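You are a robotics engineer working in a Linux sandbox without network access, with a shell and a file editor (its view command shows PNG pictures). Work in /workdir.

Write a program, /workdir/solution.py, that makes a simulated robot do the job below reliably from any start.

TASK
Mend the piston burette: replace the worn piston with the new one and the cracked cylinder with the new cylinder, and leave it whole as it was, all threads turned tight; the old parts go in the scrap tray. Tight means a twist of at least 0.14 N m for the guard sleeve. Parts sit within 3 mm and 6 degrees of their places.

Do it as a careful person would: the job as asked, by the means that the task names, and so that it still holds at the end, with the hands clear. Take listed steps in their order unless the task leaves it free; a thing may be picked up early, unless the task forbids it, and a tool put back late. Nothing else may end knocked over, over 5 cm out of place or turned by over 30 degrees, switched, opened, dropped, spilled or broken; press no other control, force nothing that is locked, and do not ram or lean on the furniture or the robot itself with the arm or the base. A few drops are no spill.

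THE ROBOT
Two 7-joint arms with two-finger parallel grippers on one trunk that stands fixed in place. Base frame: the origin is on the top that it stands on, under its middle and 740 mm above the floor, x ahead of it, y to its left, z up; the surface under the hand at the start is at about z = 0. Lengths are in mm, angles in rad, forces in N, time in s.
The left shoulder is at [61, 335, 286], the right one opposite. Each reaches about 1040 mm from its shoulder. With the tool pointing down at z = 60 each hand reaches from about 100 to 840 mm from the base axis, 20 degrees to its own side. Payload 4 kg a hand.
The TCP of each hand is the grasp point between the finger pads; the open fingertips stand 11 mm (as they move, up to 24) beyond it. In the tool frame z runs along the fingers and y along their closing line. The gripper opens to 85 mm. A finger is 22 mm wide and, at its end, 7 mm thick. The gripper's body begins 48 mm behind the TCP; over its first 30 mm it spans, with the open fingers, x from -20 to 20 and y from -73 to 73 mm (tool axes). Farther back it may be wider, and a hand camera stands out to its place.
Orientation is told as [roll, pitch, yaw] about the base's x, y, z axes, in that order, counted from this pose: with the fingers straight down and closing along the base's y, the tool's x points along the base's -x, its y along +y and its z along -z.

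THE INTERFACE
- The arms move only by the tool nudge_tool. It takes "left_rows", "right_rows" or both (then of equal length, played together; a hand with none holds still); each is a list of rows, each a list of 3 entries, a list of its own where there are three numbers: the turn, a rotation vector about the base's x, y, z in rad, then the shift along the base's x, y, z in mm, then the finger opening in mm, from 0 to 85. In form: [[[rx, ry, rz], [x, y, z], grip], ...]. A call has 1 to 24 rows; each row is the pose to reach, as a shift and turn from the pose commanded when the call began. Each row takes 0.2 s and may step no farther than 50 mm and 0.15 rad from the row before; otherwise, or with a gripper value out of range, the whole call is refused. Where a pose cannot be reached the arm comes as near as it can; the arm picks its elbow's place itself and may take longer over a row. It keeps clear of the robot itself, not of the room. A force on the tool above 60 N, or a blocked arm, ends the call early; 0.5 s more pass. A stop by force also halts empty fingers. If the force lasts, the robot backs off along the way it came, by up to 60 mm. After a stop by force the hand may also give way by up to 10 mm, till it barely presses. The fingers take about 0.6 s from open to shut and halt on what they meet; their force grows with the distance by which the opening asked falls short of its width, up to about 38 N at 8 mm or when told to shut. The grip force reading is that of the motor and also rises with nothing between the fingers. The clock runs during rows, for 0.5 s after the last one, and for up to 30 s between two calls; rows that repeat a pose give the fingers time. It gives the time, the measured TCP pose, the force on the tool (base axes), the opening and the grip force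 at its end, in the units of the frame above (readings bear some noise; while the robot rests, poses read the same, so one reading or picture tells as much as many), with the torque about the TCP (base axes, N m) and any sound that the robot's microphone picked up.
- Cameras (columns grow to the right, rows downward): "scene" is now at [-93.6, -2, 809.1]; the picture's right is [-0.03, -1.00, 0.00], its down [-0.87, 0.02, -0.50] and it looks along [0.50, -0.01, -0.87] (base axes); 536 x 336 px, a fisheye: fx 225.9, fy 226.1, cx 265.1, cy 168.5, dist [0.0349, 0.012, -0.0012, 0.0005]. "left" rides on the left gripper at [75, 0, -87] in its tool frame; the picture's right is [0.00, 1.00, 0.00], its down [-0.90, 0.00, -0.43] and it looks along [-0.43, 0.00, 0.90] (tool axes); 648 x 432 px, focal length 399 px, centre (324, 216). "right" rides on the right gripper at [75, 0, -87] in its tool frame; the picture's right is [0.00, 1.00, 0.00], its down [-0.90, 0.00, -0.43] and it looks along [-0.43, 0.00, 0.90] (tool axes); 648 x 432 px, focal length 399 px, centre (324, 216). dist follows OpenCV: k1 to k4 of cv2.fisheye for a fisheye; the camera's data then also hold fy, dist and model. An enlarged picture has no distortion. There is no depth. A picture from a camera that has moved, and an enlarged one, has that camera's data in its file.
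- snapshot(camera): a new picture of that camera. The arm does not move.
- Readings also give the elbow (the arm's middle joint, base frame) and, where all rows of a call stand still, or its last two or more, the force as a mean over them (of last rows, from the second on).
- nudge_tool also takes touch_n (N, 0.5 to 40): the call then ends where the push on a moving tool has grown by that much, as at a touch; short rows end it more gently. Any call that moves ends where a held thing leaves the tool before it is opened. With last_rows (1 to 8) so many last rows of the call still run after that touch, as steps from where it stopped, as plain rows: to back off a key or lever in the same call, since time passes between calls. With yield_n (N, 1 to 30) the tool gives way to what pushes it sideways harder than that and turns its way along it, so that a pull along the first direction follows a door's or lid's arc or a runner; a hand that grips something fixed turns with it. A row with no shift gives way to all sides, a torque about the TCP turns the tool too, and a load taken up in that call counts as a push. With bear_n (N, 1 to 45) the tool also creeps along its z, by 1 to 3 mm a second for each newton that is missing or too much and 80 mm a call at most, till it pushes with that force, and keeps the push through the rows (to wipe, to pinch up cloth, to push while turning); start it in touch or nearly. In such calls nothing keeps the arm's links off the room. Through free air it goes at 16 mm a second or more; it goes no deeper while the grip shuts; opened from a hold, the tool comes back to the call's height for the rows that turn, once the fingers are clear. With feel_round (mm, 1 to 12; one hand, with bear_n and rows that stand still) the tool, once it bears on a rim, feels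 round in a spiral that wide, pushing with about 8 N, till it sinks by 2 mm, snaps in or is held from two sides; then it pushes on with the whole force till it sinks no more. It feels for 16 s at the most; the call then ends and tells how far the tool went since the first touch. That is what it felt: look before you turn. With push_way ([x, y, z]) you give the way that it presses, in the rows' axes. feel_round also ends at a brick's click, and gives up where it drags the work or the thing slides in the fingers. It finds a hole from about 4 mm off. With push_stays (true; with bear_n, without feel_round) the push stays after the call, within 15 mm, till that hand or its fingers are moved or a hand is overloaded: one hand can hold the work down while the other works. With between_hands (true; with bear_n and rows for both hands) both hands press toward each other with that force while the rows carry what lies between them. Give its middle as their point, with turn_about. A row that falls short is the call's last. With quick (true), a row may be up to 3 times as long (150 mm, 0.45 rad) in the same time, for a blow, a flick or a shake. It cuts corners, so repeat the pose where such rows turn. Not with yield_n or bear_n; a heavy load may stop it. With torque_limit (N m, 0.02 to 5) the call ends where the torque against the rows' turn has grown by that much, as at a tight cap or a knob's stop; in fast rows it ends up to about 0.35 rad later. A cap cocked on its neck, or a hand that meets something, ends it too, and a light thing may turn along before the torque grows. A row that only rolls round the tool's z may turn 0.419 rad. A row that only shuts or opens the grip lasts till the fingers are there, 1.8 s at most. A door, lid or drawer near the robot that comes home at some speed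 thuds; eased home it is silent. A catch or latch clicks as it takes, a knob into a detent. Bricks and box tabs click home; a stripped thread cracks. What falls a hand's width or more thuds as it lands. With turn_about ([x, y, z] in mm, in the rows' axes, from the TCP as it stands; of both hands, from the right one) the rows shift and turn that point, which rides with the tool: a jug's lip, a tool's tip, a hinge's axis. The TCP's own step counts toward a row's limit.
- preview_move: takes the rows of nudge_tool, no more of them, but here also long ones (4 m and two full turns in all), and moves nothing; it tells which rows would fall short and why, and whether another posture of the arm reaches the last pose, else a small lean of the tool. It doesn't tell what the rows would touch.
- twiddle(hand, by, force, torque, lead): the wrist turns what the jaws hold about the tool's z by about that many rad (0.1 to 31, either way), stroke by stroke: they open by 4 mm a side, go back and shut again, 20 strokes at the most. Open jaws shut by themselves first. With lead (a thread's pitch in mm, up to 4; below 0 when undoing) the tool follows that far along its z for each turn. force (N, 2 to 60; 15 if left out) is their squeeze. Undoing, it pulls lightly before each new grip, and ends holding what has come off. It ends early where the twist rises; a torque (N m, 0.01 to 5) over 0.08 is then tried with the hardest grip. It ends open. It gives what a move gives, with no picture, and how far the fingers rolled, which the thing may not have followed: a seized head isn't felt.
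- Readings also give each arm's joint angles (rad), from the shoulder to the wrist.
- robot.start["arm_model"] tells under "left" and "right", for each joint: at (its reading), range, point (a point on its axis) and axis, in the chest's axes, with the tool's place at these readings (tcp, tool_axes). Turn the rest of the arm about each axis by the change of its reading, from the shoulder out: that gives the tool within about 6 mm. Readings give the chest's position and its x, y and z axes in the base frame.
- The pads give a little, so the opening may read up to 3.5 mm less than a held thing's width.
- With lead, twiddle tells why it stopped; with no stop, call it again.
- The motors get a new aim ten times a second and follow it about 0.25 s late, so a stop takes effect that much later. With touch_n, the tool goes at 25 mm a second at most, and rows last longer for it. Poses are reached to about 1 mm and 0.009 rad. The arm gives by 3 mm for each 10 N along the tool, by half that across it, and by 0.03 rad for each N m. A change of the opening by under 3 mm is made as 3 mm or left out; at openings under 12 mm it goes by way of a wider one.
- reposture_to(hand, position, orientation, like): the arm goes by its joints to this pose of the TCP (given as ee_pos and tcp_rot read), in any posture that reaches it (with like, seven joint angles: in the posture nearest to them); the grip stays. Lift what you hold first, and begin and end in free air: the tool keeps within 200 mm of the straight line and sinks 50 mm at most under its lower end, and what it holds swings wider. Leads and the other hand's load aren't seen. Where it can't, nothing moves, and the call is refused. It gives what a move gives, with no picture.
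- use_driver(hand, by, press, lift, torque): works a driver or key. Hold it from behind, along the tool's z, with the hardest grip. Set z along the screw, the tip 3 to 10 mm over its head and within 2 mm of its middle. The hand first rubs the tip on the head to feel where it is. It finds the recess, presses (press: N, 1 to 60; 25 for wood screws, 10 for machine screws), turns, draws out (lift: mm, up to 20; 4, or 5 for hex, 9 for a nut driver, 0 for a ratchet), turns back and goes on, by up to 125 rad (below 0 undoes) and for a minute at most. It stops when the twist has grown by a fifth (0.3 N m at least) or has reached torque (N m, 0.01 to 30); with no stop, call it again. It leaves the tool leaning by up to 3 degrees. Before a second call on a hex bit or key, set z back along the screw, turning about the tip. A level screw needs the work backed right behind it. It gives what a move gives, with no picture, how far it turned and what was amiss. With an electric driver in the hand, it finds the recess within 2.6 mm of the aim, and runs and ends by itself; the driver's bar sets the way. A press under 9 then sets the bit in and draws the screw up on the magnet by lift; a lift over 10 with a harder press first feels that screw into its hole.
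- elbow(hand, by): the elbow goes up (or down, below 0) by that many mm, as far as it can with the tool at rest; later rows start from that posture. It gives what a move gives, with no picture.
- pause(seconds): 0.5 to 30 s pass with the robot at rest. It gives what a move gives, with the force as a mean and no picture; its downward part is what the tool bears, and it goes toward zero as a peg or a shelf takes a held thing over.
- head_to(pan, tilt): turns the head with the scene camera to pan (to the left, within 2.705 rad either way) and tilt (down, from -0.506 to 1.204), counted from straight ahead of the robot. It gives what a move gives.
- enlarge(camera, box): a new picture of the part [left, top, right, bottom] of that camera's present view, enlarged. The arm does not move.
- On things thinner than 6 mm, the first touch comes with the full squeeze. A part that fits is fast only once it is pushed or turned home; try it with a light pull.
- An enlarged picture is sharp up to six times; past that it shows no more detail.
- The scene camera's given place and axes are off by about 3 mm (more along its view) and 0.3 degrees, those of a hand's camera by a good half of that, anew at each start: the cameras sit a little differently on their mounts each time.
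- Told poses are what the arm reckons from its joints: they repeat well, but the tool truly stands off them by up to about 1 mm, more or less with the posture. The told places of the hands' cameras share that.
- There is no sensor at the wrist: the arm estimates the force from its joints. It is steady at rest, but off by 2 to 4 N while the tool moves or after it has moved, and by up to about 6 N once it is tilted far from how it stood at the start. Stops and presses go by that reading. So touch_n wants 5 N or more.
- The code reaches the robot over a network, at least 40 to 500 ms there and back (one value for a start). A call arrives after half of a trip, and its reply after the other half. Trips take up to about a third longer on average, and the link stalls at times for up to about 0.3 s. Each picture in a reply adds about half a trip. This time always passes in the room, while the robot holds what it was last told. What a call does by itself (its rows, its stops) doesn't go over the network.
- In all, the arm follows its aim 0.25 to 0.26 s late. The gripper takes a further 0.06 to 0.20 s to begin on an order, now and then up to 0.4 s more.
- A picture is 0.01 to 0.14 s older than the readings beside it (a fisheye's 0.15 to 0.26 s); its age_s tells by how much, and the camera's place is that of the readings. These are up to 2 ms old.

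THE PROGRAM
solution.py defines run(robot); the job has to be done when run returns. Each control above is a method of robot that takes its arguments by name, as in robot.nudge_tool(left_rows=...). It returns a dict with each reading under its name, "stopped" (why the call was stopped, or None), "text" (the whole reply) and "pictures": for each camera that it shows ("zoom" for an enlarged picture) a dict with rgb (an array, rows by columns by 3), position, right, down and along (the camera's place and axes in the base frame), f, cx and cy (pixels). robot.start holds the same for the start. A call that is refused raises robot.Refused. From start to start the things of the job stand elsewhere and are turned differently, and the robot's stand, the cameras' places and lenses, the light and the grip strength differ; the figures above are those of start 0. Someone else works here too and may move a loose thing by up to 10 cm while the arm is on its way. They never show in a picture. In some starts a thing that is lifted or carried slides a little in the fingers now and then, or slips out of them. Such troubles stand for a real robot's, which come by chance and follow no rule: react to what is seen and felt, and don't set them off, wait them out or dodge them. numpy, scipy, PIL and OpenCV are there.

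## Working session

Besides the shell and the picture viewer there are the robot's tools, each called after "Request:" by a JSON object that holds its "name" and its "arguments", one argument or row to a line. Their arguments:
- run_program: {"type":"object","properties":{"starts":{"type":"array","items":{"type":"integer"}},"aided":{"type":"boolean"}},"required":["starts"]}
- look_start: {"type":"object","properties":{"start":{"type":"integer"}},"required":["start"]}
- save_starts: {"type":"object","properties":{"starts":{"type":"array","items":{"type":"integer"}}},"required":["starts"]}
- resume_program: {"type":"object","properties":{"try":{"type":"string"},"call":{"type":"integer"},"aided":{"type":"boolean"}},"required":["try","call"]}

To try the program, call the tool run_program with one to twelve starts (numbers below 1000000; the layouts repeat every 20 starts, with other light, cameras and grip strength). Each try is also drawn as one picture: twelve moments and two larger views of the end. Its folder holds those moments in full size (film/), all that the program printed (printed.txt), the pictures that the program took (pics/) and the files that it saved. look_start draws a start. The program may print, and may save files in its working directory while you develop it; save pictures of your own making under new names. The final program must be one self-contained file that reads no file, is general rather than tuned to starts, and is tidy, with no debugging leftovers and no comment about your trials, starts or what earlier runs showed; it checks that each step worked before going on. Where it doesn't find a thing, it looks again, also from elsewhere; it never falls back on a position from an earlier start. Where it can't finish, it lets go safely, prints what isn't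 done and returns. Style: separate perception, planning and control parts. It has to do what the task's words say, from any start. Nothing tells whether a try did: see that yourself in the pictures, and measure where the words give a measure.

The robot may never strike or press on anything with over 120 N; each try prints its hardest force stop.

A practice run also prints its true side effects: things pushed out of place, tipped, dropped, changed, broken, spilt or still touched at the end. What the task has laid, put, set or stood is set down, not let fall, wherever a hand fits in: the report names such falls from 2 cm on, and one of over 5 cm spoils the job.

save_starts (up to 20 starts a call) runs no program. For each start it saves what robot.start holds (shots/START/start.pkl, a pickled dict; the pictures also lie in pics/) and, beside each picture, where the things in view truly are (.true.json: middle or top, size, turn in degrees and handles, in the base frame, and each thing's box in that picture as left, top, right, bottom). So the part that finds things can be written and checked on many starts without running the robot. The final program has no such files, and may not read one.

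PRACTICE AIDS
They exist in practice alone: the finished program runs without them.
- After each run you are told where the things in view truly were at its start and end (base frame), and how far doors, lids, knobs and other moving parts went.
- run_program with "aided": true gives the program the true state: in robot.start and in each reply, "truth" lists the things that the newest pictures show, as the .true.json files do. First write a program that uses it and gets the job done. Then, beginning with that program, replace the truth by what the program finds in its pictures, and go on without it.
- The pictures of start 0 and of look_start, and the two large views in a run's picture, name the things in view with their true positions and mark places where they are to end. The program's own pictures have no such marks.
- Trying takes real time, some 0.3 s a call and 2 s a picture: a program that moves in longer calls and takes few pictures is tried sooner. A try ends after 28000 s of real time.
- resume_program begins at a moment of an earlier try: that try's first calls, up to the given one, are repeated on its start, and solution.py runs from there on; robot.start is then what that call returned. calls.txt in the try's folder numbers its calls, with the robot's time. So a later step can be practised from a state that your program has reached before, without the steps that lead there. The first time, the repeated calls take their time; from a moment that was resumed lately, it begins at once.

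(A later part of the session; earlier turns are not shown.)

View /workdir/pics/m.png

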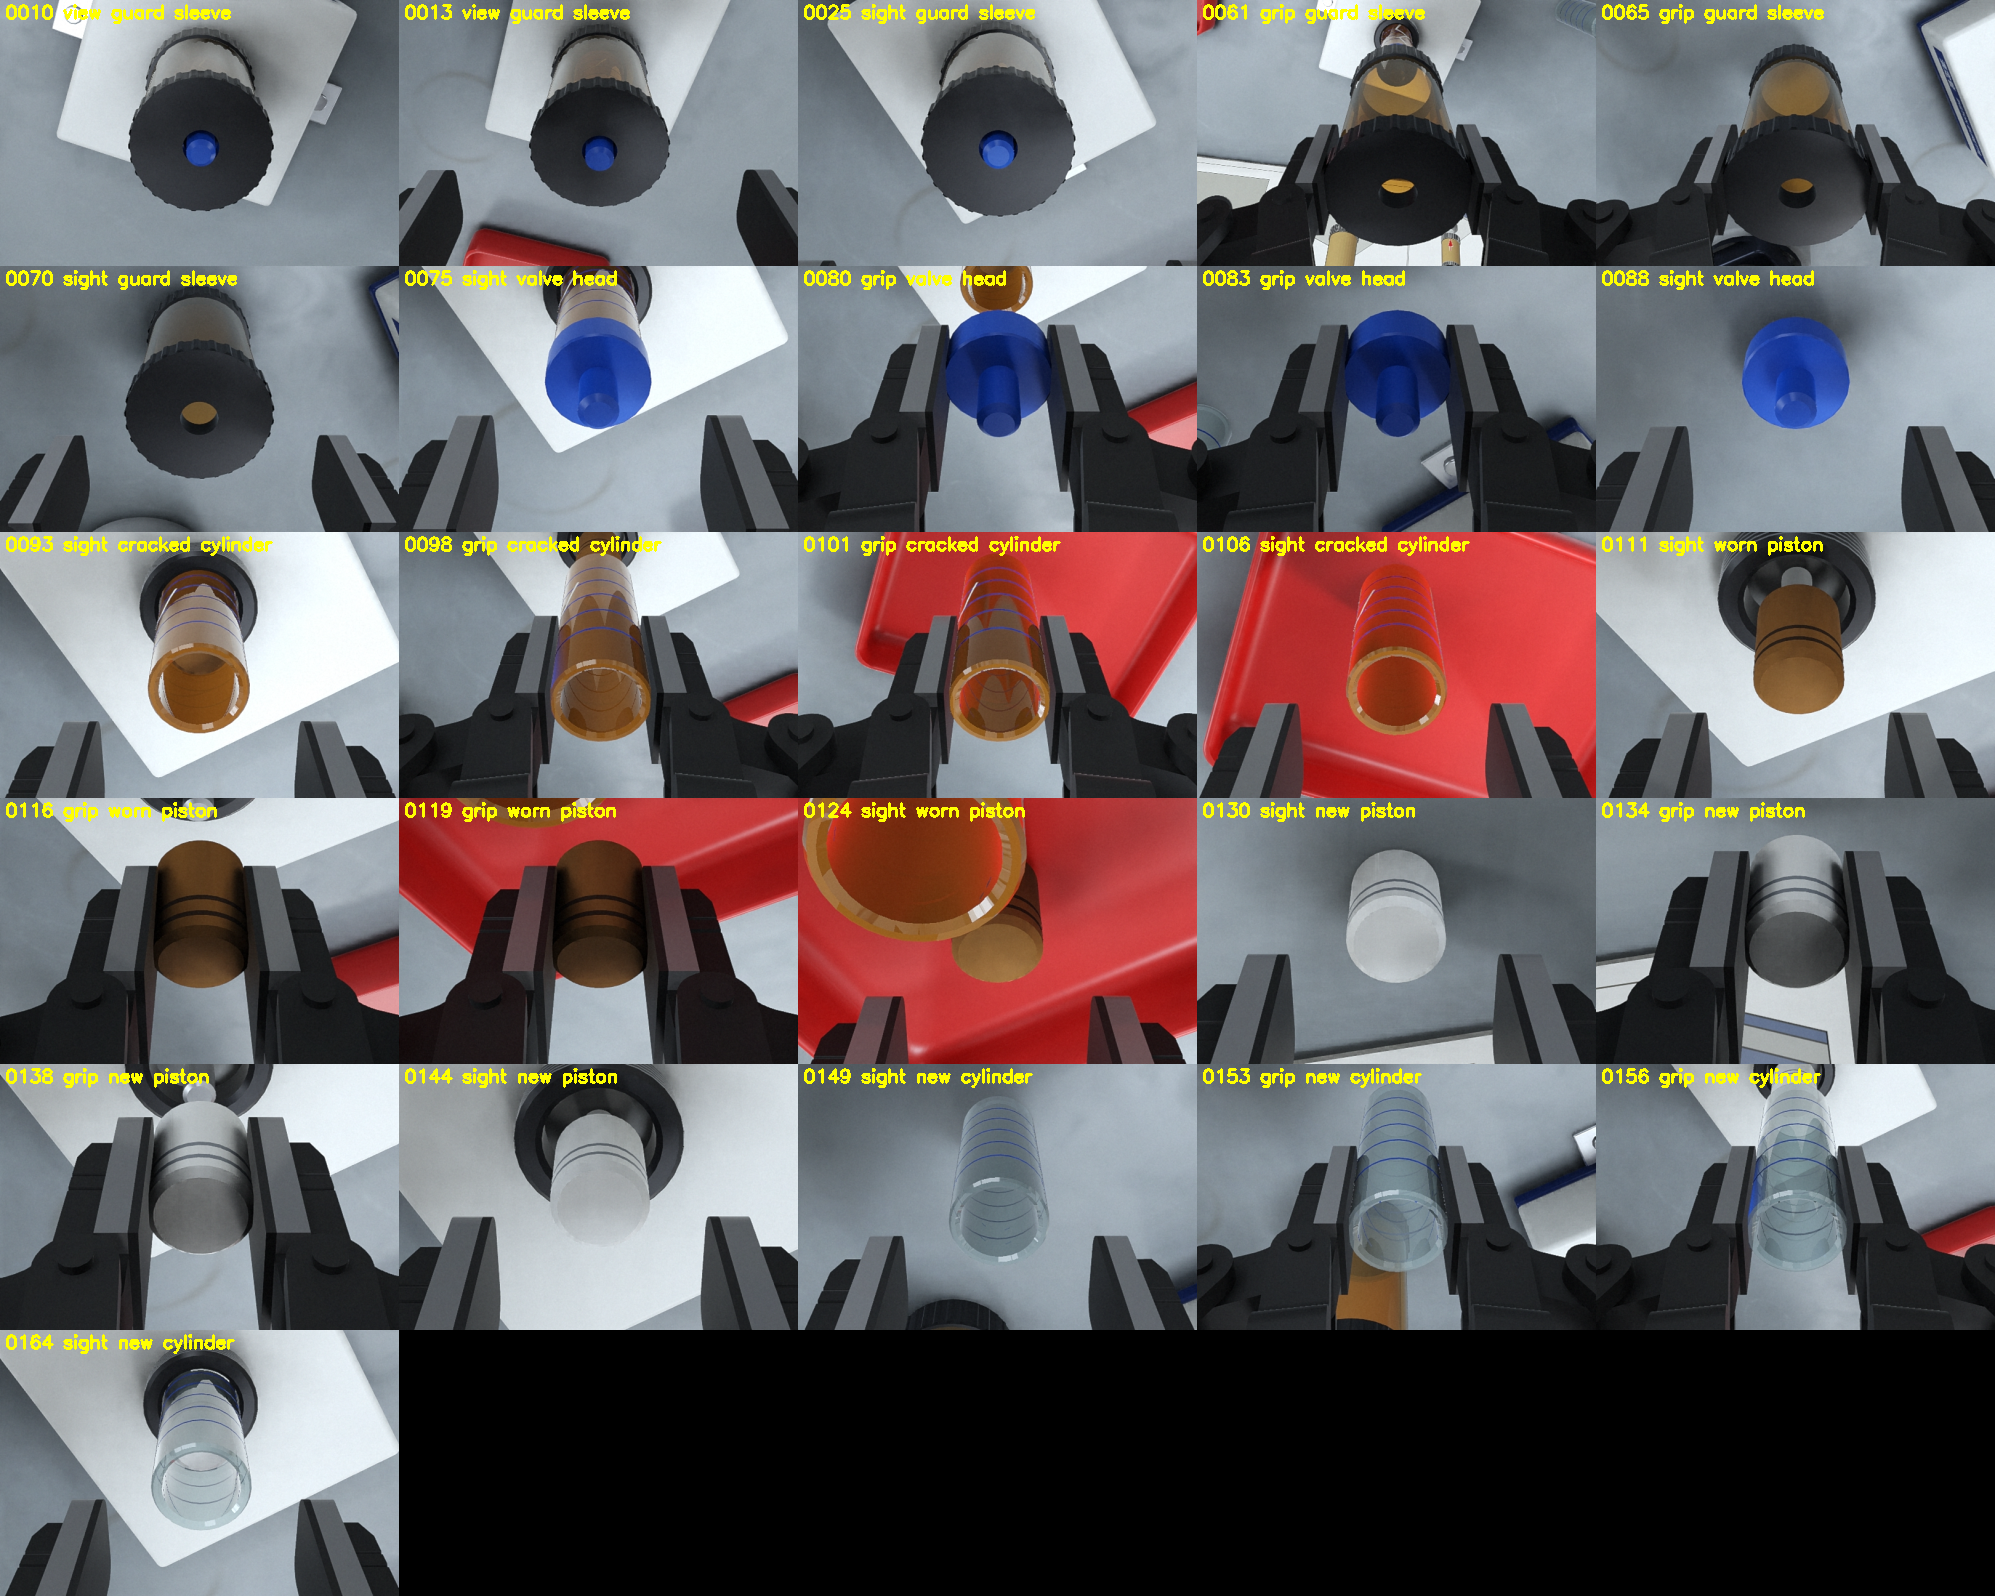

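```bash
cd /workdir; ls; ls src dev runs; wc -l src/* dev/*.py; cat src/a_geometry.py
```

```text
__pycache__
dev
pics
runs
shots
solution.py
src
start0
dev:
build.sh
layouts.json
lg.sh
lib0.py
log.py
mont.py
moves.py
ortho.py
shots.py
t1.py
t2.py
t3.py
t4.py
truth_eyes.py
v1.py
v2.py
v3.py
wrap.py

runs:
002_start0
003_start0
004_start0
005_start0
006_start0
007_start0
008_start0
009_start0
010_start0
011_start0
012_start0
013_start0
014_start0
015_start0
016_start0
017_start0
018_start20
018_start24
019_start20
019_start21
019_start22
019_start23
019_start24
019_start25
019_start26
019_start27
019_start28
019_start29
020_start30
020_start31
020_start32
020_start33
020_start34
020_start35
020_start36
020_start37
020_start38
020_start39
021_start33
022_start20
023_start21
023_start22
023_start23
023_start24
023_start25
023_start26
023_start27
023_start28
024_start24
024_start25
024_start29
024_start30
024_start31
024_start32
024_start33
024_start34
024_start35
024_start36
024_start37
024_start38
025_start37
026_start24
027_start37
028_start24

src:
a_geometry.py
c_planning.py
d_control.py
e_job.py
  179 src/a_geometry.py
  288 src/c_planning.py
  169 src/d_control.py
  309 src/e_job.py
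   48 dev/lib0.py
   31 dev/log.py
   17 dev/mont.py
   15 dev/moves.py
   22 dev/ortho.py
    4 dev/shots.py
   13 dev/t1.py
   22 dev/t2.py
   33 dev/t3.py
   18 dev/t4.py
   52 dev/truth_eyes.py
   13 dev/v1.py
    7 dev/v2.py
   12 dev/v3.py
   16 dev/wrap.py
 1268 total
"""Mend a piston burette with a two-armed robot.

The guard sleeve is unscrewed, the valve head is set aside, the cracked cylinder and the worn
piston go into the scrap tray, and the burette is built up again with the new parts.

Parts of this file: geometry, perception, planning, control, and the job itself.
Lengths are in mm, angles in rad, forces in N, all in the base frame unless stated otherwise.
"""
from dataclasses import dataclass, field, replace
from itertools import islice, product

import cv2
import numpy as np
from scipy import ndimage
from scipy.optimize import least_squares
from scipy.spatial.transform import Rotation

# ======================================================================================
# Geometry
# ======================================================================================

UP = np.array([0.0, 0.0, 1.0])


class Failure(Exception):
    """The job cannot be finished."""


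class Setback(Exception):
    """A step went wrong in a way that another try can put right."""


def length(vectors):
    return np.linalg.norm(vectors, axis=-1)


def unit(vectors):
    return vectors / np.maximum(length(vectors), 1e-9)[..., None]


def wrap(angle):
    return (angle + np.pi) % (2 * np.pi) - np.pi


def level(heading):
    """Horizontal unit vectors."""
    return np.stack([np.cos(heading), np.sin(heading), np.zeros_like(heading)], -1)


def bearing(vectors):
    return np.arctan2(vectors[..., 1], vectors[..., 0])


def at_height(point, z):
    return np.array([point[0], point[1], z], float)


def tool_axes(yaw, tilt):
    """Tool axes (as columns) for a turn about the vertical and a lean about the closing line."""
    yaw, tilt = np.broadcast_arrays(np.asarray(yaw, float), np.asarray(tilt, float))
    ahead, sin, cos = level(yaw), np.sin(tilt)[..., None], np.cos(tilt)[..., None]
    return np.stack([sin * UP - cos * ahead, level(yaw + np.pi / 2), -sin * ahead - cos * UP], -1)


def fingertip(opening):
    """How far the fingertips stand beyond the TCP."""
    return 24.0 - 13.0 * (opening / 85.0) ** 2.5


@dataclass(frozen=True)
class Stance:
    """A pose of the tool whose closing line is level; the fields may be arrays of such poses."""
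    position: np.ndarray
    yaw: float
    tilt: float = 0.0

    @property
    def axes(self):
        return tool_axes(self.yaw, self.tilt)

    def shifted(self, shift):
        return replace(self, position=self.position + shift)

    def __getitem__(self, index):
        return Stance(self.position[index], self.yaw[index], self.tilt[index])


@dataclass(frozen=True)
class Pose:
    """Where a round part is: the middle of its foot, and its axis from foot to top."""
    foot: np.ndarray
    axis: np.ndarray = field(default_factory=UP.copy)

    @property
    def upright(self):
        return self.axis[2] > 0.9

    def at(self, height):
        return self.foot + np.multiply.outer(height, self.axis)

    def seen_from(self, tool):
        return Pose((self.foot - tool.position) @ tool.axes, self.axis @ tool.axes)

    def carried_by(self, tool):
        return Pose(tool.position + tool.axes @ self.foot, tool.axes @ self.axis)


@dataclass(frozen=True)
class Place:
    """Where a square thing stands on the bench; the heading is that of its long side."""
    centre: np.ndarray
    heading: float

    @property
    def axes(self):
        return np.stack([level(self.heading), level(self.heading + np.pi / 2), UP], -1)

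    def local(self, points):
        return (points - self.centre) @ self.axes

    def world(self, points):
        return self.centre + points @ self.axes.T


@dataclass(frozen=True)
class Part:
    """A round part. Its seat and its mouth are heights of its foot above the bench: when it is
    home, and when it first meets what it goes onto. The pinch is measured from its foot."""
    name: str
    radius: float
    height: float
    seat: float
    mouth: float
    pinch: float

    @property
    def opening(self):
        return 2 * self.radius + 16.0


SLEEVE = Part("guard sleeve", 25.0, 89.0, 47.0, 143.0, 71.0)
HEAD = Part("valve head", 14.0, 36.0, 107.0, 115.0, 21.0)
OLD_CYLINDER = Part("cracked cylinder", 13.0, 70.0, 45.0, 87.0, 55.0)
NEW_CYLINDER = replace(OLD_CYLINDER, name="new cylinder")
OLD_PISTON = Part("worn piston", 10.0, 26.0, 61.0, 75.0, 20.0)
NEW_PISTON = replace(OLD_PISTON, name="new piston")

BASE_SIZE = np.array([130.0, 100.0, 45.0])
BASE_TABS = np.array([172.0, 32.0, 8.0])
BOSS_RADIUS, BOSS_TOP = 19.5, 55.0
ROD_RADIUS, ROD_TOP = 3.5, 75.0
TRAY_SIZE, TRAY_FLOOR = np.array([150.0, 120.0, 28.0]), 4.0
LEAFLET_SIZE = np.array([420.0, 193.0, 265.0])
THREAD_PITCH, THREAD_TURNS = 2.0, 3.0


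@dataclass
class Scene:
    """What is known of the bench. A part is in `parts` while it is neither held nor lost."""
    burette: Place
    tray: Place
    leaflet: Place
    parts: dict = field(default_factory=dict)

    def seat(self, part):
        return Pose(at_height(self.burette.centre, part.seat))

    def on_burette(self, pose):
        return length((pose.foot - self.burette.centre)[:2]) < 8 and pose.upright

    def in_tray(self, points):
        return (np.abs(self.tray.local(points))[..., :2] < TRAY_SIZE[:2] / 2).all(-1)

    def ground(self, points):
        """Height of what a loose part would rest on at these places."""
        on_base = (np.abs(self.burette.local(points))[..., :2] < BASE_SIZE[:2] / 2).all(-1)
        return np.where(on_base, BASE_SIZE[2], np.where(self.in_tray(points), TRAY_FLOOR, 0.0))
```

```bash
cd /workdir; cat src/c_planning.py
```

```text
# ======================================================================================
# Planning
# ======================================================================================

TRUNK = [((0, 0, 0), (0, 0, 100), 55), ((-100, 0, 100), (55, 0, 100), 32),
         ((30, 0, 110), (-95, 0, 760), 35), ((-95, 0, 810), (-95, 0, 811), 85)]
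PINCH_DEPTH = 10.0
CRUISE = 100.0
HOVER = 14.0
GAP = 4.0
YAWS = np.arange(36) * np.pi / 18
TILTS = np.radians([0, -15, 15, -30, 30, -42, 45, 60])


def to_segment(points, start, end):
    start, span = np.asarray(start, float), np.subtract(end, start)
    share = np.clip((points - start) @ span / (span @ span), 0, 1)
    return length(points - start - share[..., None] * span)


def to_solid(excess):
    """Signed distance from a solid, given how far points lie beyond each pair of its faces."""
    return length(np.maximum(excess, 0)) + np.minimum(excess.max(-1), 0)


def to_box(local, size):
    return to_solid(np.abs(local - UP * size[2] / 2) - size / 2)


def to_round(points, pose, radius, height):
    offset = points - pose.at(height / 2)
    along = offset @ pose.axis
    across = length(offset - along[..., None] * pose.axis)
    return to_solid(np.stack([across - radius, np.abs(along) - height / 2], -1))


def to_tray_wall(local):
    across = np.abs(to_solid(np.abs(local[..., :2]) - (TRAY_SIZE[:2] / 2 - 2)))
    return to_solid(np.stack([across - 3, local[..., 2] - TRAY_SIZE[2]], -1))


def to_leaflet(local):
    width, depth, height = LEAFLET_SIZE
    slope = unit(np.array([height, depth / 2]))
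    face = (np.abs(local[..., 1]) - depth / 2) * slope[0] + local[..., 2] * slope[1]
    return to_solid(np.stack([np.maximum(face, local[..., 2] - height),
                              np.abs(local[..., 0]) - width / 2], -1)) - 6


def distance_to_things(scene, points, skip=()):
    """Distance of points from all that stands on the bench."""
    boss = Pose(scene.burette.centre)
    on_base = scene.burette.local(points)
    distances = [to_box(on_base, BASE_SIZE), to_box(on_base, BASE_TABS),
                 to_tray_wall(scene.tray.local(points)), to_leaflet(scene.leaflet.local(points))]
    if "boss" not in skip:
        distances += [to_round(points, boss, BOSS_RADIUS, BOSS_TOP), to_round(points, boss, ROD_RADIUS, ROD_TOP)]
    distances += [to_round(points, pose, part.radius, part.height)
                  for part, pose in scene.parts.items() if part not in skip]
    return np.min(distances, axis=0)


def hand_spheres(opening):
    """The hand as rows of x, y, z and radius in the tool frame."""
    tip, half = fingertip(opening), opening / 2
    finger = [(x, half + 3.5, tip - back, 4.5) for x in (-7, 0, 7) for back in (4, 14, 26)]
    finger += [(x, half + 11, tip - 28, 9) for x in (-5, 5)]
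    finger += [(0, half + 13, tip - 42, 14), (0, half + 13, tip - 58, 18),
               (0, 30 + 0.27 * opening, -62, 21), (0, 28 + 0.15 * opening, -85, 22)]
    body = [(0, 0, -73, 25), (0, 0, -105, 42)] + [(0, 0, -z, 48) for z in (140, 180, 220, 265, 310)]
    camera = [(78, y, -100, 22) for y in (-24, 0, 24)] + [(50, 0, -118, 18)]
    return np.array(finger + [(x, -y, z, r) for x, y, z, r in finger] + body + camera)


def part_spheres(part, pose):
    """A part as spheres along its axis and points round both of its ends."""
    first = unit(np.cross(pose.axis, [0.0, 1.0, 0.0]))
    turns = np.arange(8)[:, None] * np.pi / 4
    ring = part.radius * (np.cos(turns) * first + np.sin(turns) * np.cross(pose.axis, first))
    rims = np.vstack([pose.foot + ring, pose.at(part.height) + ring])
    core = pose.at(np.linspace(part.radius, part.height - part.radius, 4))
    return np.vstack([np.c_[rims, np.zeros(16)], np.c_[core, np.full(4, part.radius)]])


def eased_steps(distance, angle, pace):
    """Shares of a leg, one for each row, so that it starts and ends slowly."""
    count = int(np.ceil(1.5 * max(distance / pace, angle / 0.135, 0.5)))
    return (1 - np.cos(np.pi * np.arange(1, count + 1) / count)) / 2


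def leg(start, end, pace=40.0, about=None):
    """Stances from one to another: on a straight line, or swinging about a vertical axis."""
    turn, lean = end.yaw - start.yaw, end.tilt - start.tilt
    distance = length(end.position - start.position)
    share = eased_steps(distance if about is None else 1.3 * distance, np.hypot(turn, lean), pace)
    position = start.position + np.outer(share, end.position - start.position)
    if about is not None:
        first, last = (start.position - about)[:2], (end.position - about)[:2]
        heading = bearing(first) + share * wrap(bearing(last) - bearing(first))
        radius = length(first) + share * (length(last) - length(first))
        position[:, :2] = about[:2] + radius[:, None] * level(heading)[:, :2]
    return Stance(position, start.yaw + share * turn, start.tilt + share * lean)


def joined(paths):
    return Stance(*(np.concatenate([getattr(path, name) for path in paths]) for name in ("position", "yaw", "tilt")))


class Linkage:
    """An arm as upper arm, forearm and hand, with the elbow held as high as it goes."""
    ELBOW_BEND = (0.45, 2.44)
    WRIST_BEND = (0.3, 1.95)
    WRIST_SWING = 1.5
    ROLL = 2.55

    def __init__(self, model, chest):
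        points = np.array(model["point"])
        self.shoulder = at_height(points[0], points[1][2]) + chest
        self.upper = length(points[3] - points[1])
        self.fore = length(points[5] - points[3])
        self.hand = length(np.array(model["tcp"]) - points[5])
        self.roll_sign = np.sign(np.dot(model["axis"][6], model["tool_axes"][2]))
        foot = at_height(self.shoulder, 0)
        self.column = [(foot, self.shoulder - 60 * UP, 47), (foot - [25, 0, 0], foot + [-25, 0, 100], 42),
                       (self.shoulder - 10 * UP, self.shoulder, 62)]
        self.rest = Stance(self.shoulder + [480, 0, 315], np.pi, 0.9)

    def posture(self, position, axes):
        """Elbow, wrist, roll of the last joint, and how far the other joints are from their ends."""
        along = axes[..., 2]
        wrist = position - self.hand * along
        outward = unit(wrist - self.shoulder)
        upward = unit(UP - outward * outward[..., 2:])
        square = length(wrist - self.shoulder) ** 2 - self.upper ** 2 - self.fore ** 2
        bend = np.arccos(np.clip(square / (2 * self.upper * self.fore), -1, 1))
        rise = np.arctan2(self.fore * np.sin(bend), self.upper + self.fore * np.cos(bend))[..., None]
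        elbow = self.shoulder + self.upper * (np.cos(rise) * outward + np.sin(rise) * upward)
        forearm = unit(wrist - elbow)
        hinge = unit(np.cross(forearm, along))
        wrist_bend = np.arccos(np.clip((forearm * along).sum(-1), -1, 1))
        swing = np.arccos(np.clip((hinge * np.cross(upward, outward)).sum(-1), -1, 1))
        neutral = np.cross(along, hinge)
        roll = np.arctan2(-(neutral * axes[..., 1]).sum(-1), (neutral * axes[..., 0]).sum(-1))
        slack = np.min([bend - self.ELBOW_BEND[0], self.ELBOW_BEND[1] - bend,
                        wrist_bend - self.WRIST_BEND[0], self.WRIST_BEND[1] - wrist_bend,
                        self.WRIST_SWING - swing], axis=0)
        return elbow, wrist, roll, slack

    def resting_links(self):
        elbow, wrist, _, _ = self.posture(self.rest.position, self.rest.axes)
        return [(self.shoulder - 20 * UP, self.shoulder + 40 * UP, 85), (self.shoulder, elbow, 70),
                (elbow, wrist, 60), (wrist, self.rest.position, 80)]


class Planner:
    """Chooses stances and paths for one arm while the other one rests."""

    def __init__(self, scene, arm, other):
        self.scene, self.arm, self.other = scene, arm, other
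        self.robot = TRUNK + arm.column + other.column + other.resting_links()

    def distance(self, points, skip=()):
        to_robot = np.min([to_segment(points, a, b) - radius for a, b, radius in self.robot], axis=0)
        return np.minimum(to_robot, distance_to_things(self.scene, points, skip))

    def judge(self, stances, spheres, skip=()):
        """For each stance: its clearance (below zero if the arm cannot take it), and a cost."""
        axes = stances.axes
        elbow, wrist, roll, slack = self.arm.posture(stances.position, axes)
        forearm = wrist[:, None] + np.linspace(0.2, 1, 5)[:, None] * (elbow - wrist)[:, None]
        centres = stances.position[:, None] + spheres[:, :3] @ axes.transpose(0, 2, 1)
        centres, radii = np.hstack([centres, forearm]), np.r_[spheres[:, 3], np.full(5, 48.0)]
        gaps = self.distance(centres, skip) - radii
        possible = (slack > 0) & (np.abs(roll) < self.arm.ROLL) & ((centres[..., 2] - radii).min(-1) > 1.5)
        cost = np.exp(-gaps.clip(0) / 10).sum(-1) + 0.15 * roll ** 2 + 2 * np.exp(-8 * slack.clip(0))
        return np.where(possible, gaps.min(-1), -1.0), cost

    def ranked(self, stances, opening, rise, skip, extra_cost=0.0):
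        """Those stances that can be entered from straight above, the best one first."""
        spheres = hand_spheres(opening + 2)
        judged = [self.judge(stances.shifted(share * rise * UP), spheres, skip) for share in (0, 0.5, 1)]
        cruising = self.arm.posture(stances.position + (CRUISE + 10) * UP, stances.axes)[3] > 0
        clear = cruising & (np.min([gap for gap, _ in judged], axis=0) > GAP)
        cost = judged[0][1] + judged[2][1] + extra_cost
        return [stances[index] for index in np.argsort(cost) if clear[index]]

    def _excused(self, part, pose):
        """What the fingers may come close to when they are at this part."""
        if not self.scene.on_burette(pose):
            return [part]
        return [part, "boss"] + [other for other, at in self.scene.parts.items() if self.scene.on_burette(at)]

    def rise(self, part, pose):
        """How far above its place the hand hovers, so that both it and the part are free."""
        if self.scene.on_burette(pose):
            return max(part.mouth - part.seat, part.height - part.pinch + 14) + HOVER
        top = part.height - part.pinch if abs(pose.axis[2]) > 0.7 else part.radius
        return top + 18 + HOVER

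    def grasps(self, part, pose, tilt):
        """Stances that pinch a part across its axis."""
        standing = abs(pose.axis[2]) > 0.7
        yaws = YAWS if standing else bearing(pose.axis) + np.array([0, np.pi])
        point = pose.at(part.height - part.pinch if pose.axis[2] < -0.7 else part.pinch)
        pad = (fingertip(2 * part.radius) - PINCH_DEPTH) * np.cos(tilt) + 11 * abs(np.sin(tilt))
        point[2] = max(point[2], self.scene.ground(point) + pad + 2.5)
        stances = Stance(point - PINCH_DEPTH * tool_axes(yaws, tilt)[..., 2], yaws, np.full(len(yaws), tilt))
        return self.ranked(stances, part.opening, self.rise(part, pose), self._excused(part, pose))

    def settings(self, part, hold, feet, extra_cost=0.0):
        """Stances that stand the held part upright on one of these places."""
        tilt = np.arctan2(hold.axis[0], -hold.axis[2])
        yaws = np.tile(YAWS, len(feet))
        position = np.repeat(feet, len(YAWS), axis=0) - tool_axes(yaws, tilt) @ hold.foot
        stances = Stance(position, yaws, np.full(len(yaws), tilt))
        goal = Pose(feet[0])
        cost = np.repeat(np.broadcast_to(extra_cost, len(feet)), len(YAWS))
        return self.ranked(stances, part.opening, self.rise(part, goal), self._excused(part, goal), cost)

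    def can_carry(self, part, pose, grasp, feet, costs):
        """Whether the part, taken that way, can be stood on one of these places."""
        hold, rest = pose.seen_from(grasp), replace(self.scene, parts=dict(self.scene.parts))
        del rest.parts[part]
        planner = Planner(rest, self.arm, self.other)
        start, rise = grasp.shifted(self.rise(part, pose) * UP), self.rise(part, Pose(feet[0]))
        return any(next(planner.routes(start, setting.shifted(rise * UP), 2 * part.radius, (part, hold)), False)
                   for setting in planner.settings(part, hold, feet, costs)[:6:3])

    def upright_reach(self, feet):
        """How far from the ends of its joints the arm is over these places, tool pointing down."""
        return np.min([self.arm.posture(feet + z * UP, tool_axes(0.0, 0.0))[3] for z in (30, 200)], axis=0)

    def bench_spots(self, part, count=10):
        """Roomy places near the burette where this arm can take a part upright, with their costs."""
        offsets = np.stack(np.meshgrid(*2 * [np.arange(-260, 261, 20.0)], [0.0]), -1).reshape(-1, 3)
        feet = self.scene.burette.centre + offsets
        room = self.distance(feet + 20 * UP) - part.radius
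        overhead = np.min([self.distance(feet + z * UP) for z in (150, 250, 350)], axis=0)
        cost = length(offsets) / 100 + 6 * np.exp(-room / 30) + 6 * np.exp(-(overhead - 50) / 30)
        usable = (room > 20) & (overhead > 70) & (length(offsets) < 265) & (feet[:, 0] > 70)
        usable &= (self.scene.ground(feet) == 0) & (self.upright_reach(feet) > 0.05)
        order = np.argsort(cost)
        order = order[usable[order]][:count]
        return feet[order], cost[order]

    def tray_spots(self, part):
        """Places in the tray, clear of its walls and of what is in it, with a cost for each."""
        local = np.array(list(product((-36.0, -26.0, 26.0, 36.0), (-18.0, 0.0, 18.0), [TRAY_FLOOR])))
        feet = self.scene.tray.world(local)
        room = self.distance(feet + 10 * UP, [part]) - part.radius
        return feet[room > 12], 3 * np.exp(-room[room > 12] / 20)

    def routes(self, start, goal, opening, load=None):
        """Clear paths that rise, cross over and come down, the most direct ones first."""
        spheres = hand_spheres(opening)
        if load is not None:
            spheres = np.vstack([spheres, part_spheres(*load)])
        ends = joined([leg(start, start), leg(goal, goal)])
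        needed = np.clip(self.judge(ends, spheres)[0].min() - 1, 0, 12)
        drop = -((spheres[:, :3] @ ends.axes[:, 2].T).T - spheres[:, 3]).min()
        near = length((goal.position - start.position)[:2]) < 25
        heights = np.array([CRUISE, 160, 220, 300, 360, 0])[[5, 0, 1] if near else slice(None)] + drop
        turns = sorted(wrap(goal.yaw - start.yaw) + 2 * np.pi * np.array([-1, 0, 1]), key=abs)[:2]
        for height, turn, about, timing in product(heights, turns, (None, self.arm.shoulder), (0, -1, 1)):
            end = replace(goal, yaw=start.yaw + turn)
            first, last = (s.shifted(max(height - s.position[2], 0) * UP) for s in (start, end))
            corner = {0: [], -1: [replace(last, position=first.position)], 1: [replace(first, position=last.position)]}
            stops = [start, first] + corner[timing] + [last, end]
            legs = [(a, b) for a, b in zip(stops, stops[1:])
                    if length(b.position - a.position) + abs(b.yaw - a.yaw) + abs(b.tilt - a.tilt) > 0]
            path = joined([leg(a, b, about=about) for a, b in legs] or [leg(start, end)])
            dense = joined([leg(a, b, 15.0, about) for a, b in legs] or [path])
            if self.judge(dense, spheres)[0].min() >= needed:
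                yield path

    def sweep(self, stance, opening):
        """The widest range of yaw through which the hand can turn about the burette."""
        outward = bearing(stance.position - self.arm.shoulder) + np.pi
        yaws = outward + np.arange(-2.4, 2.41, 0.1)
        ring = Stance(np.tile(stance.position, (len(yaws), 1)), yaws, np.zeros(len(yaws)))
        gaps, _ = self.judge(ring, hand_spheres(opening), self._excused(SLEEVE, self.scene.seat(SLEEVE)))
        runs, count = ndimage.label(gaps > 2 * GAP)
        if count == 0:
            raise Failure("there is no room to turn the hand about the burette")
        widest = yaws[runs == 1 + np.bincount(runs)[1:].argmax()]
        return widest[0], widest[-1]
```

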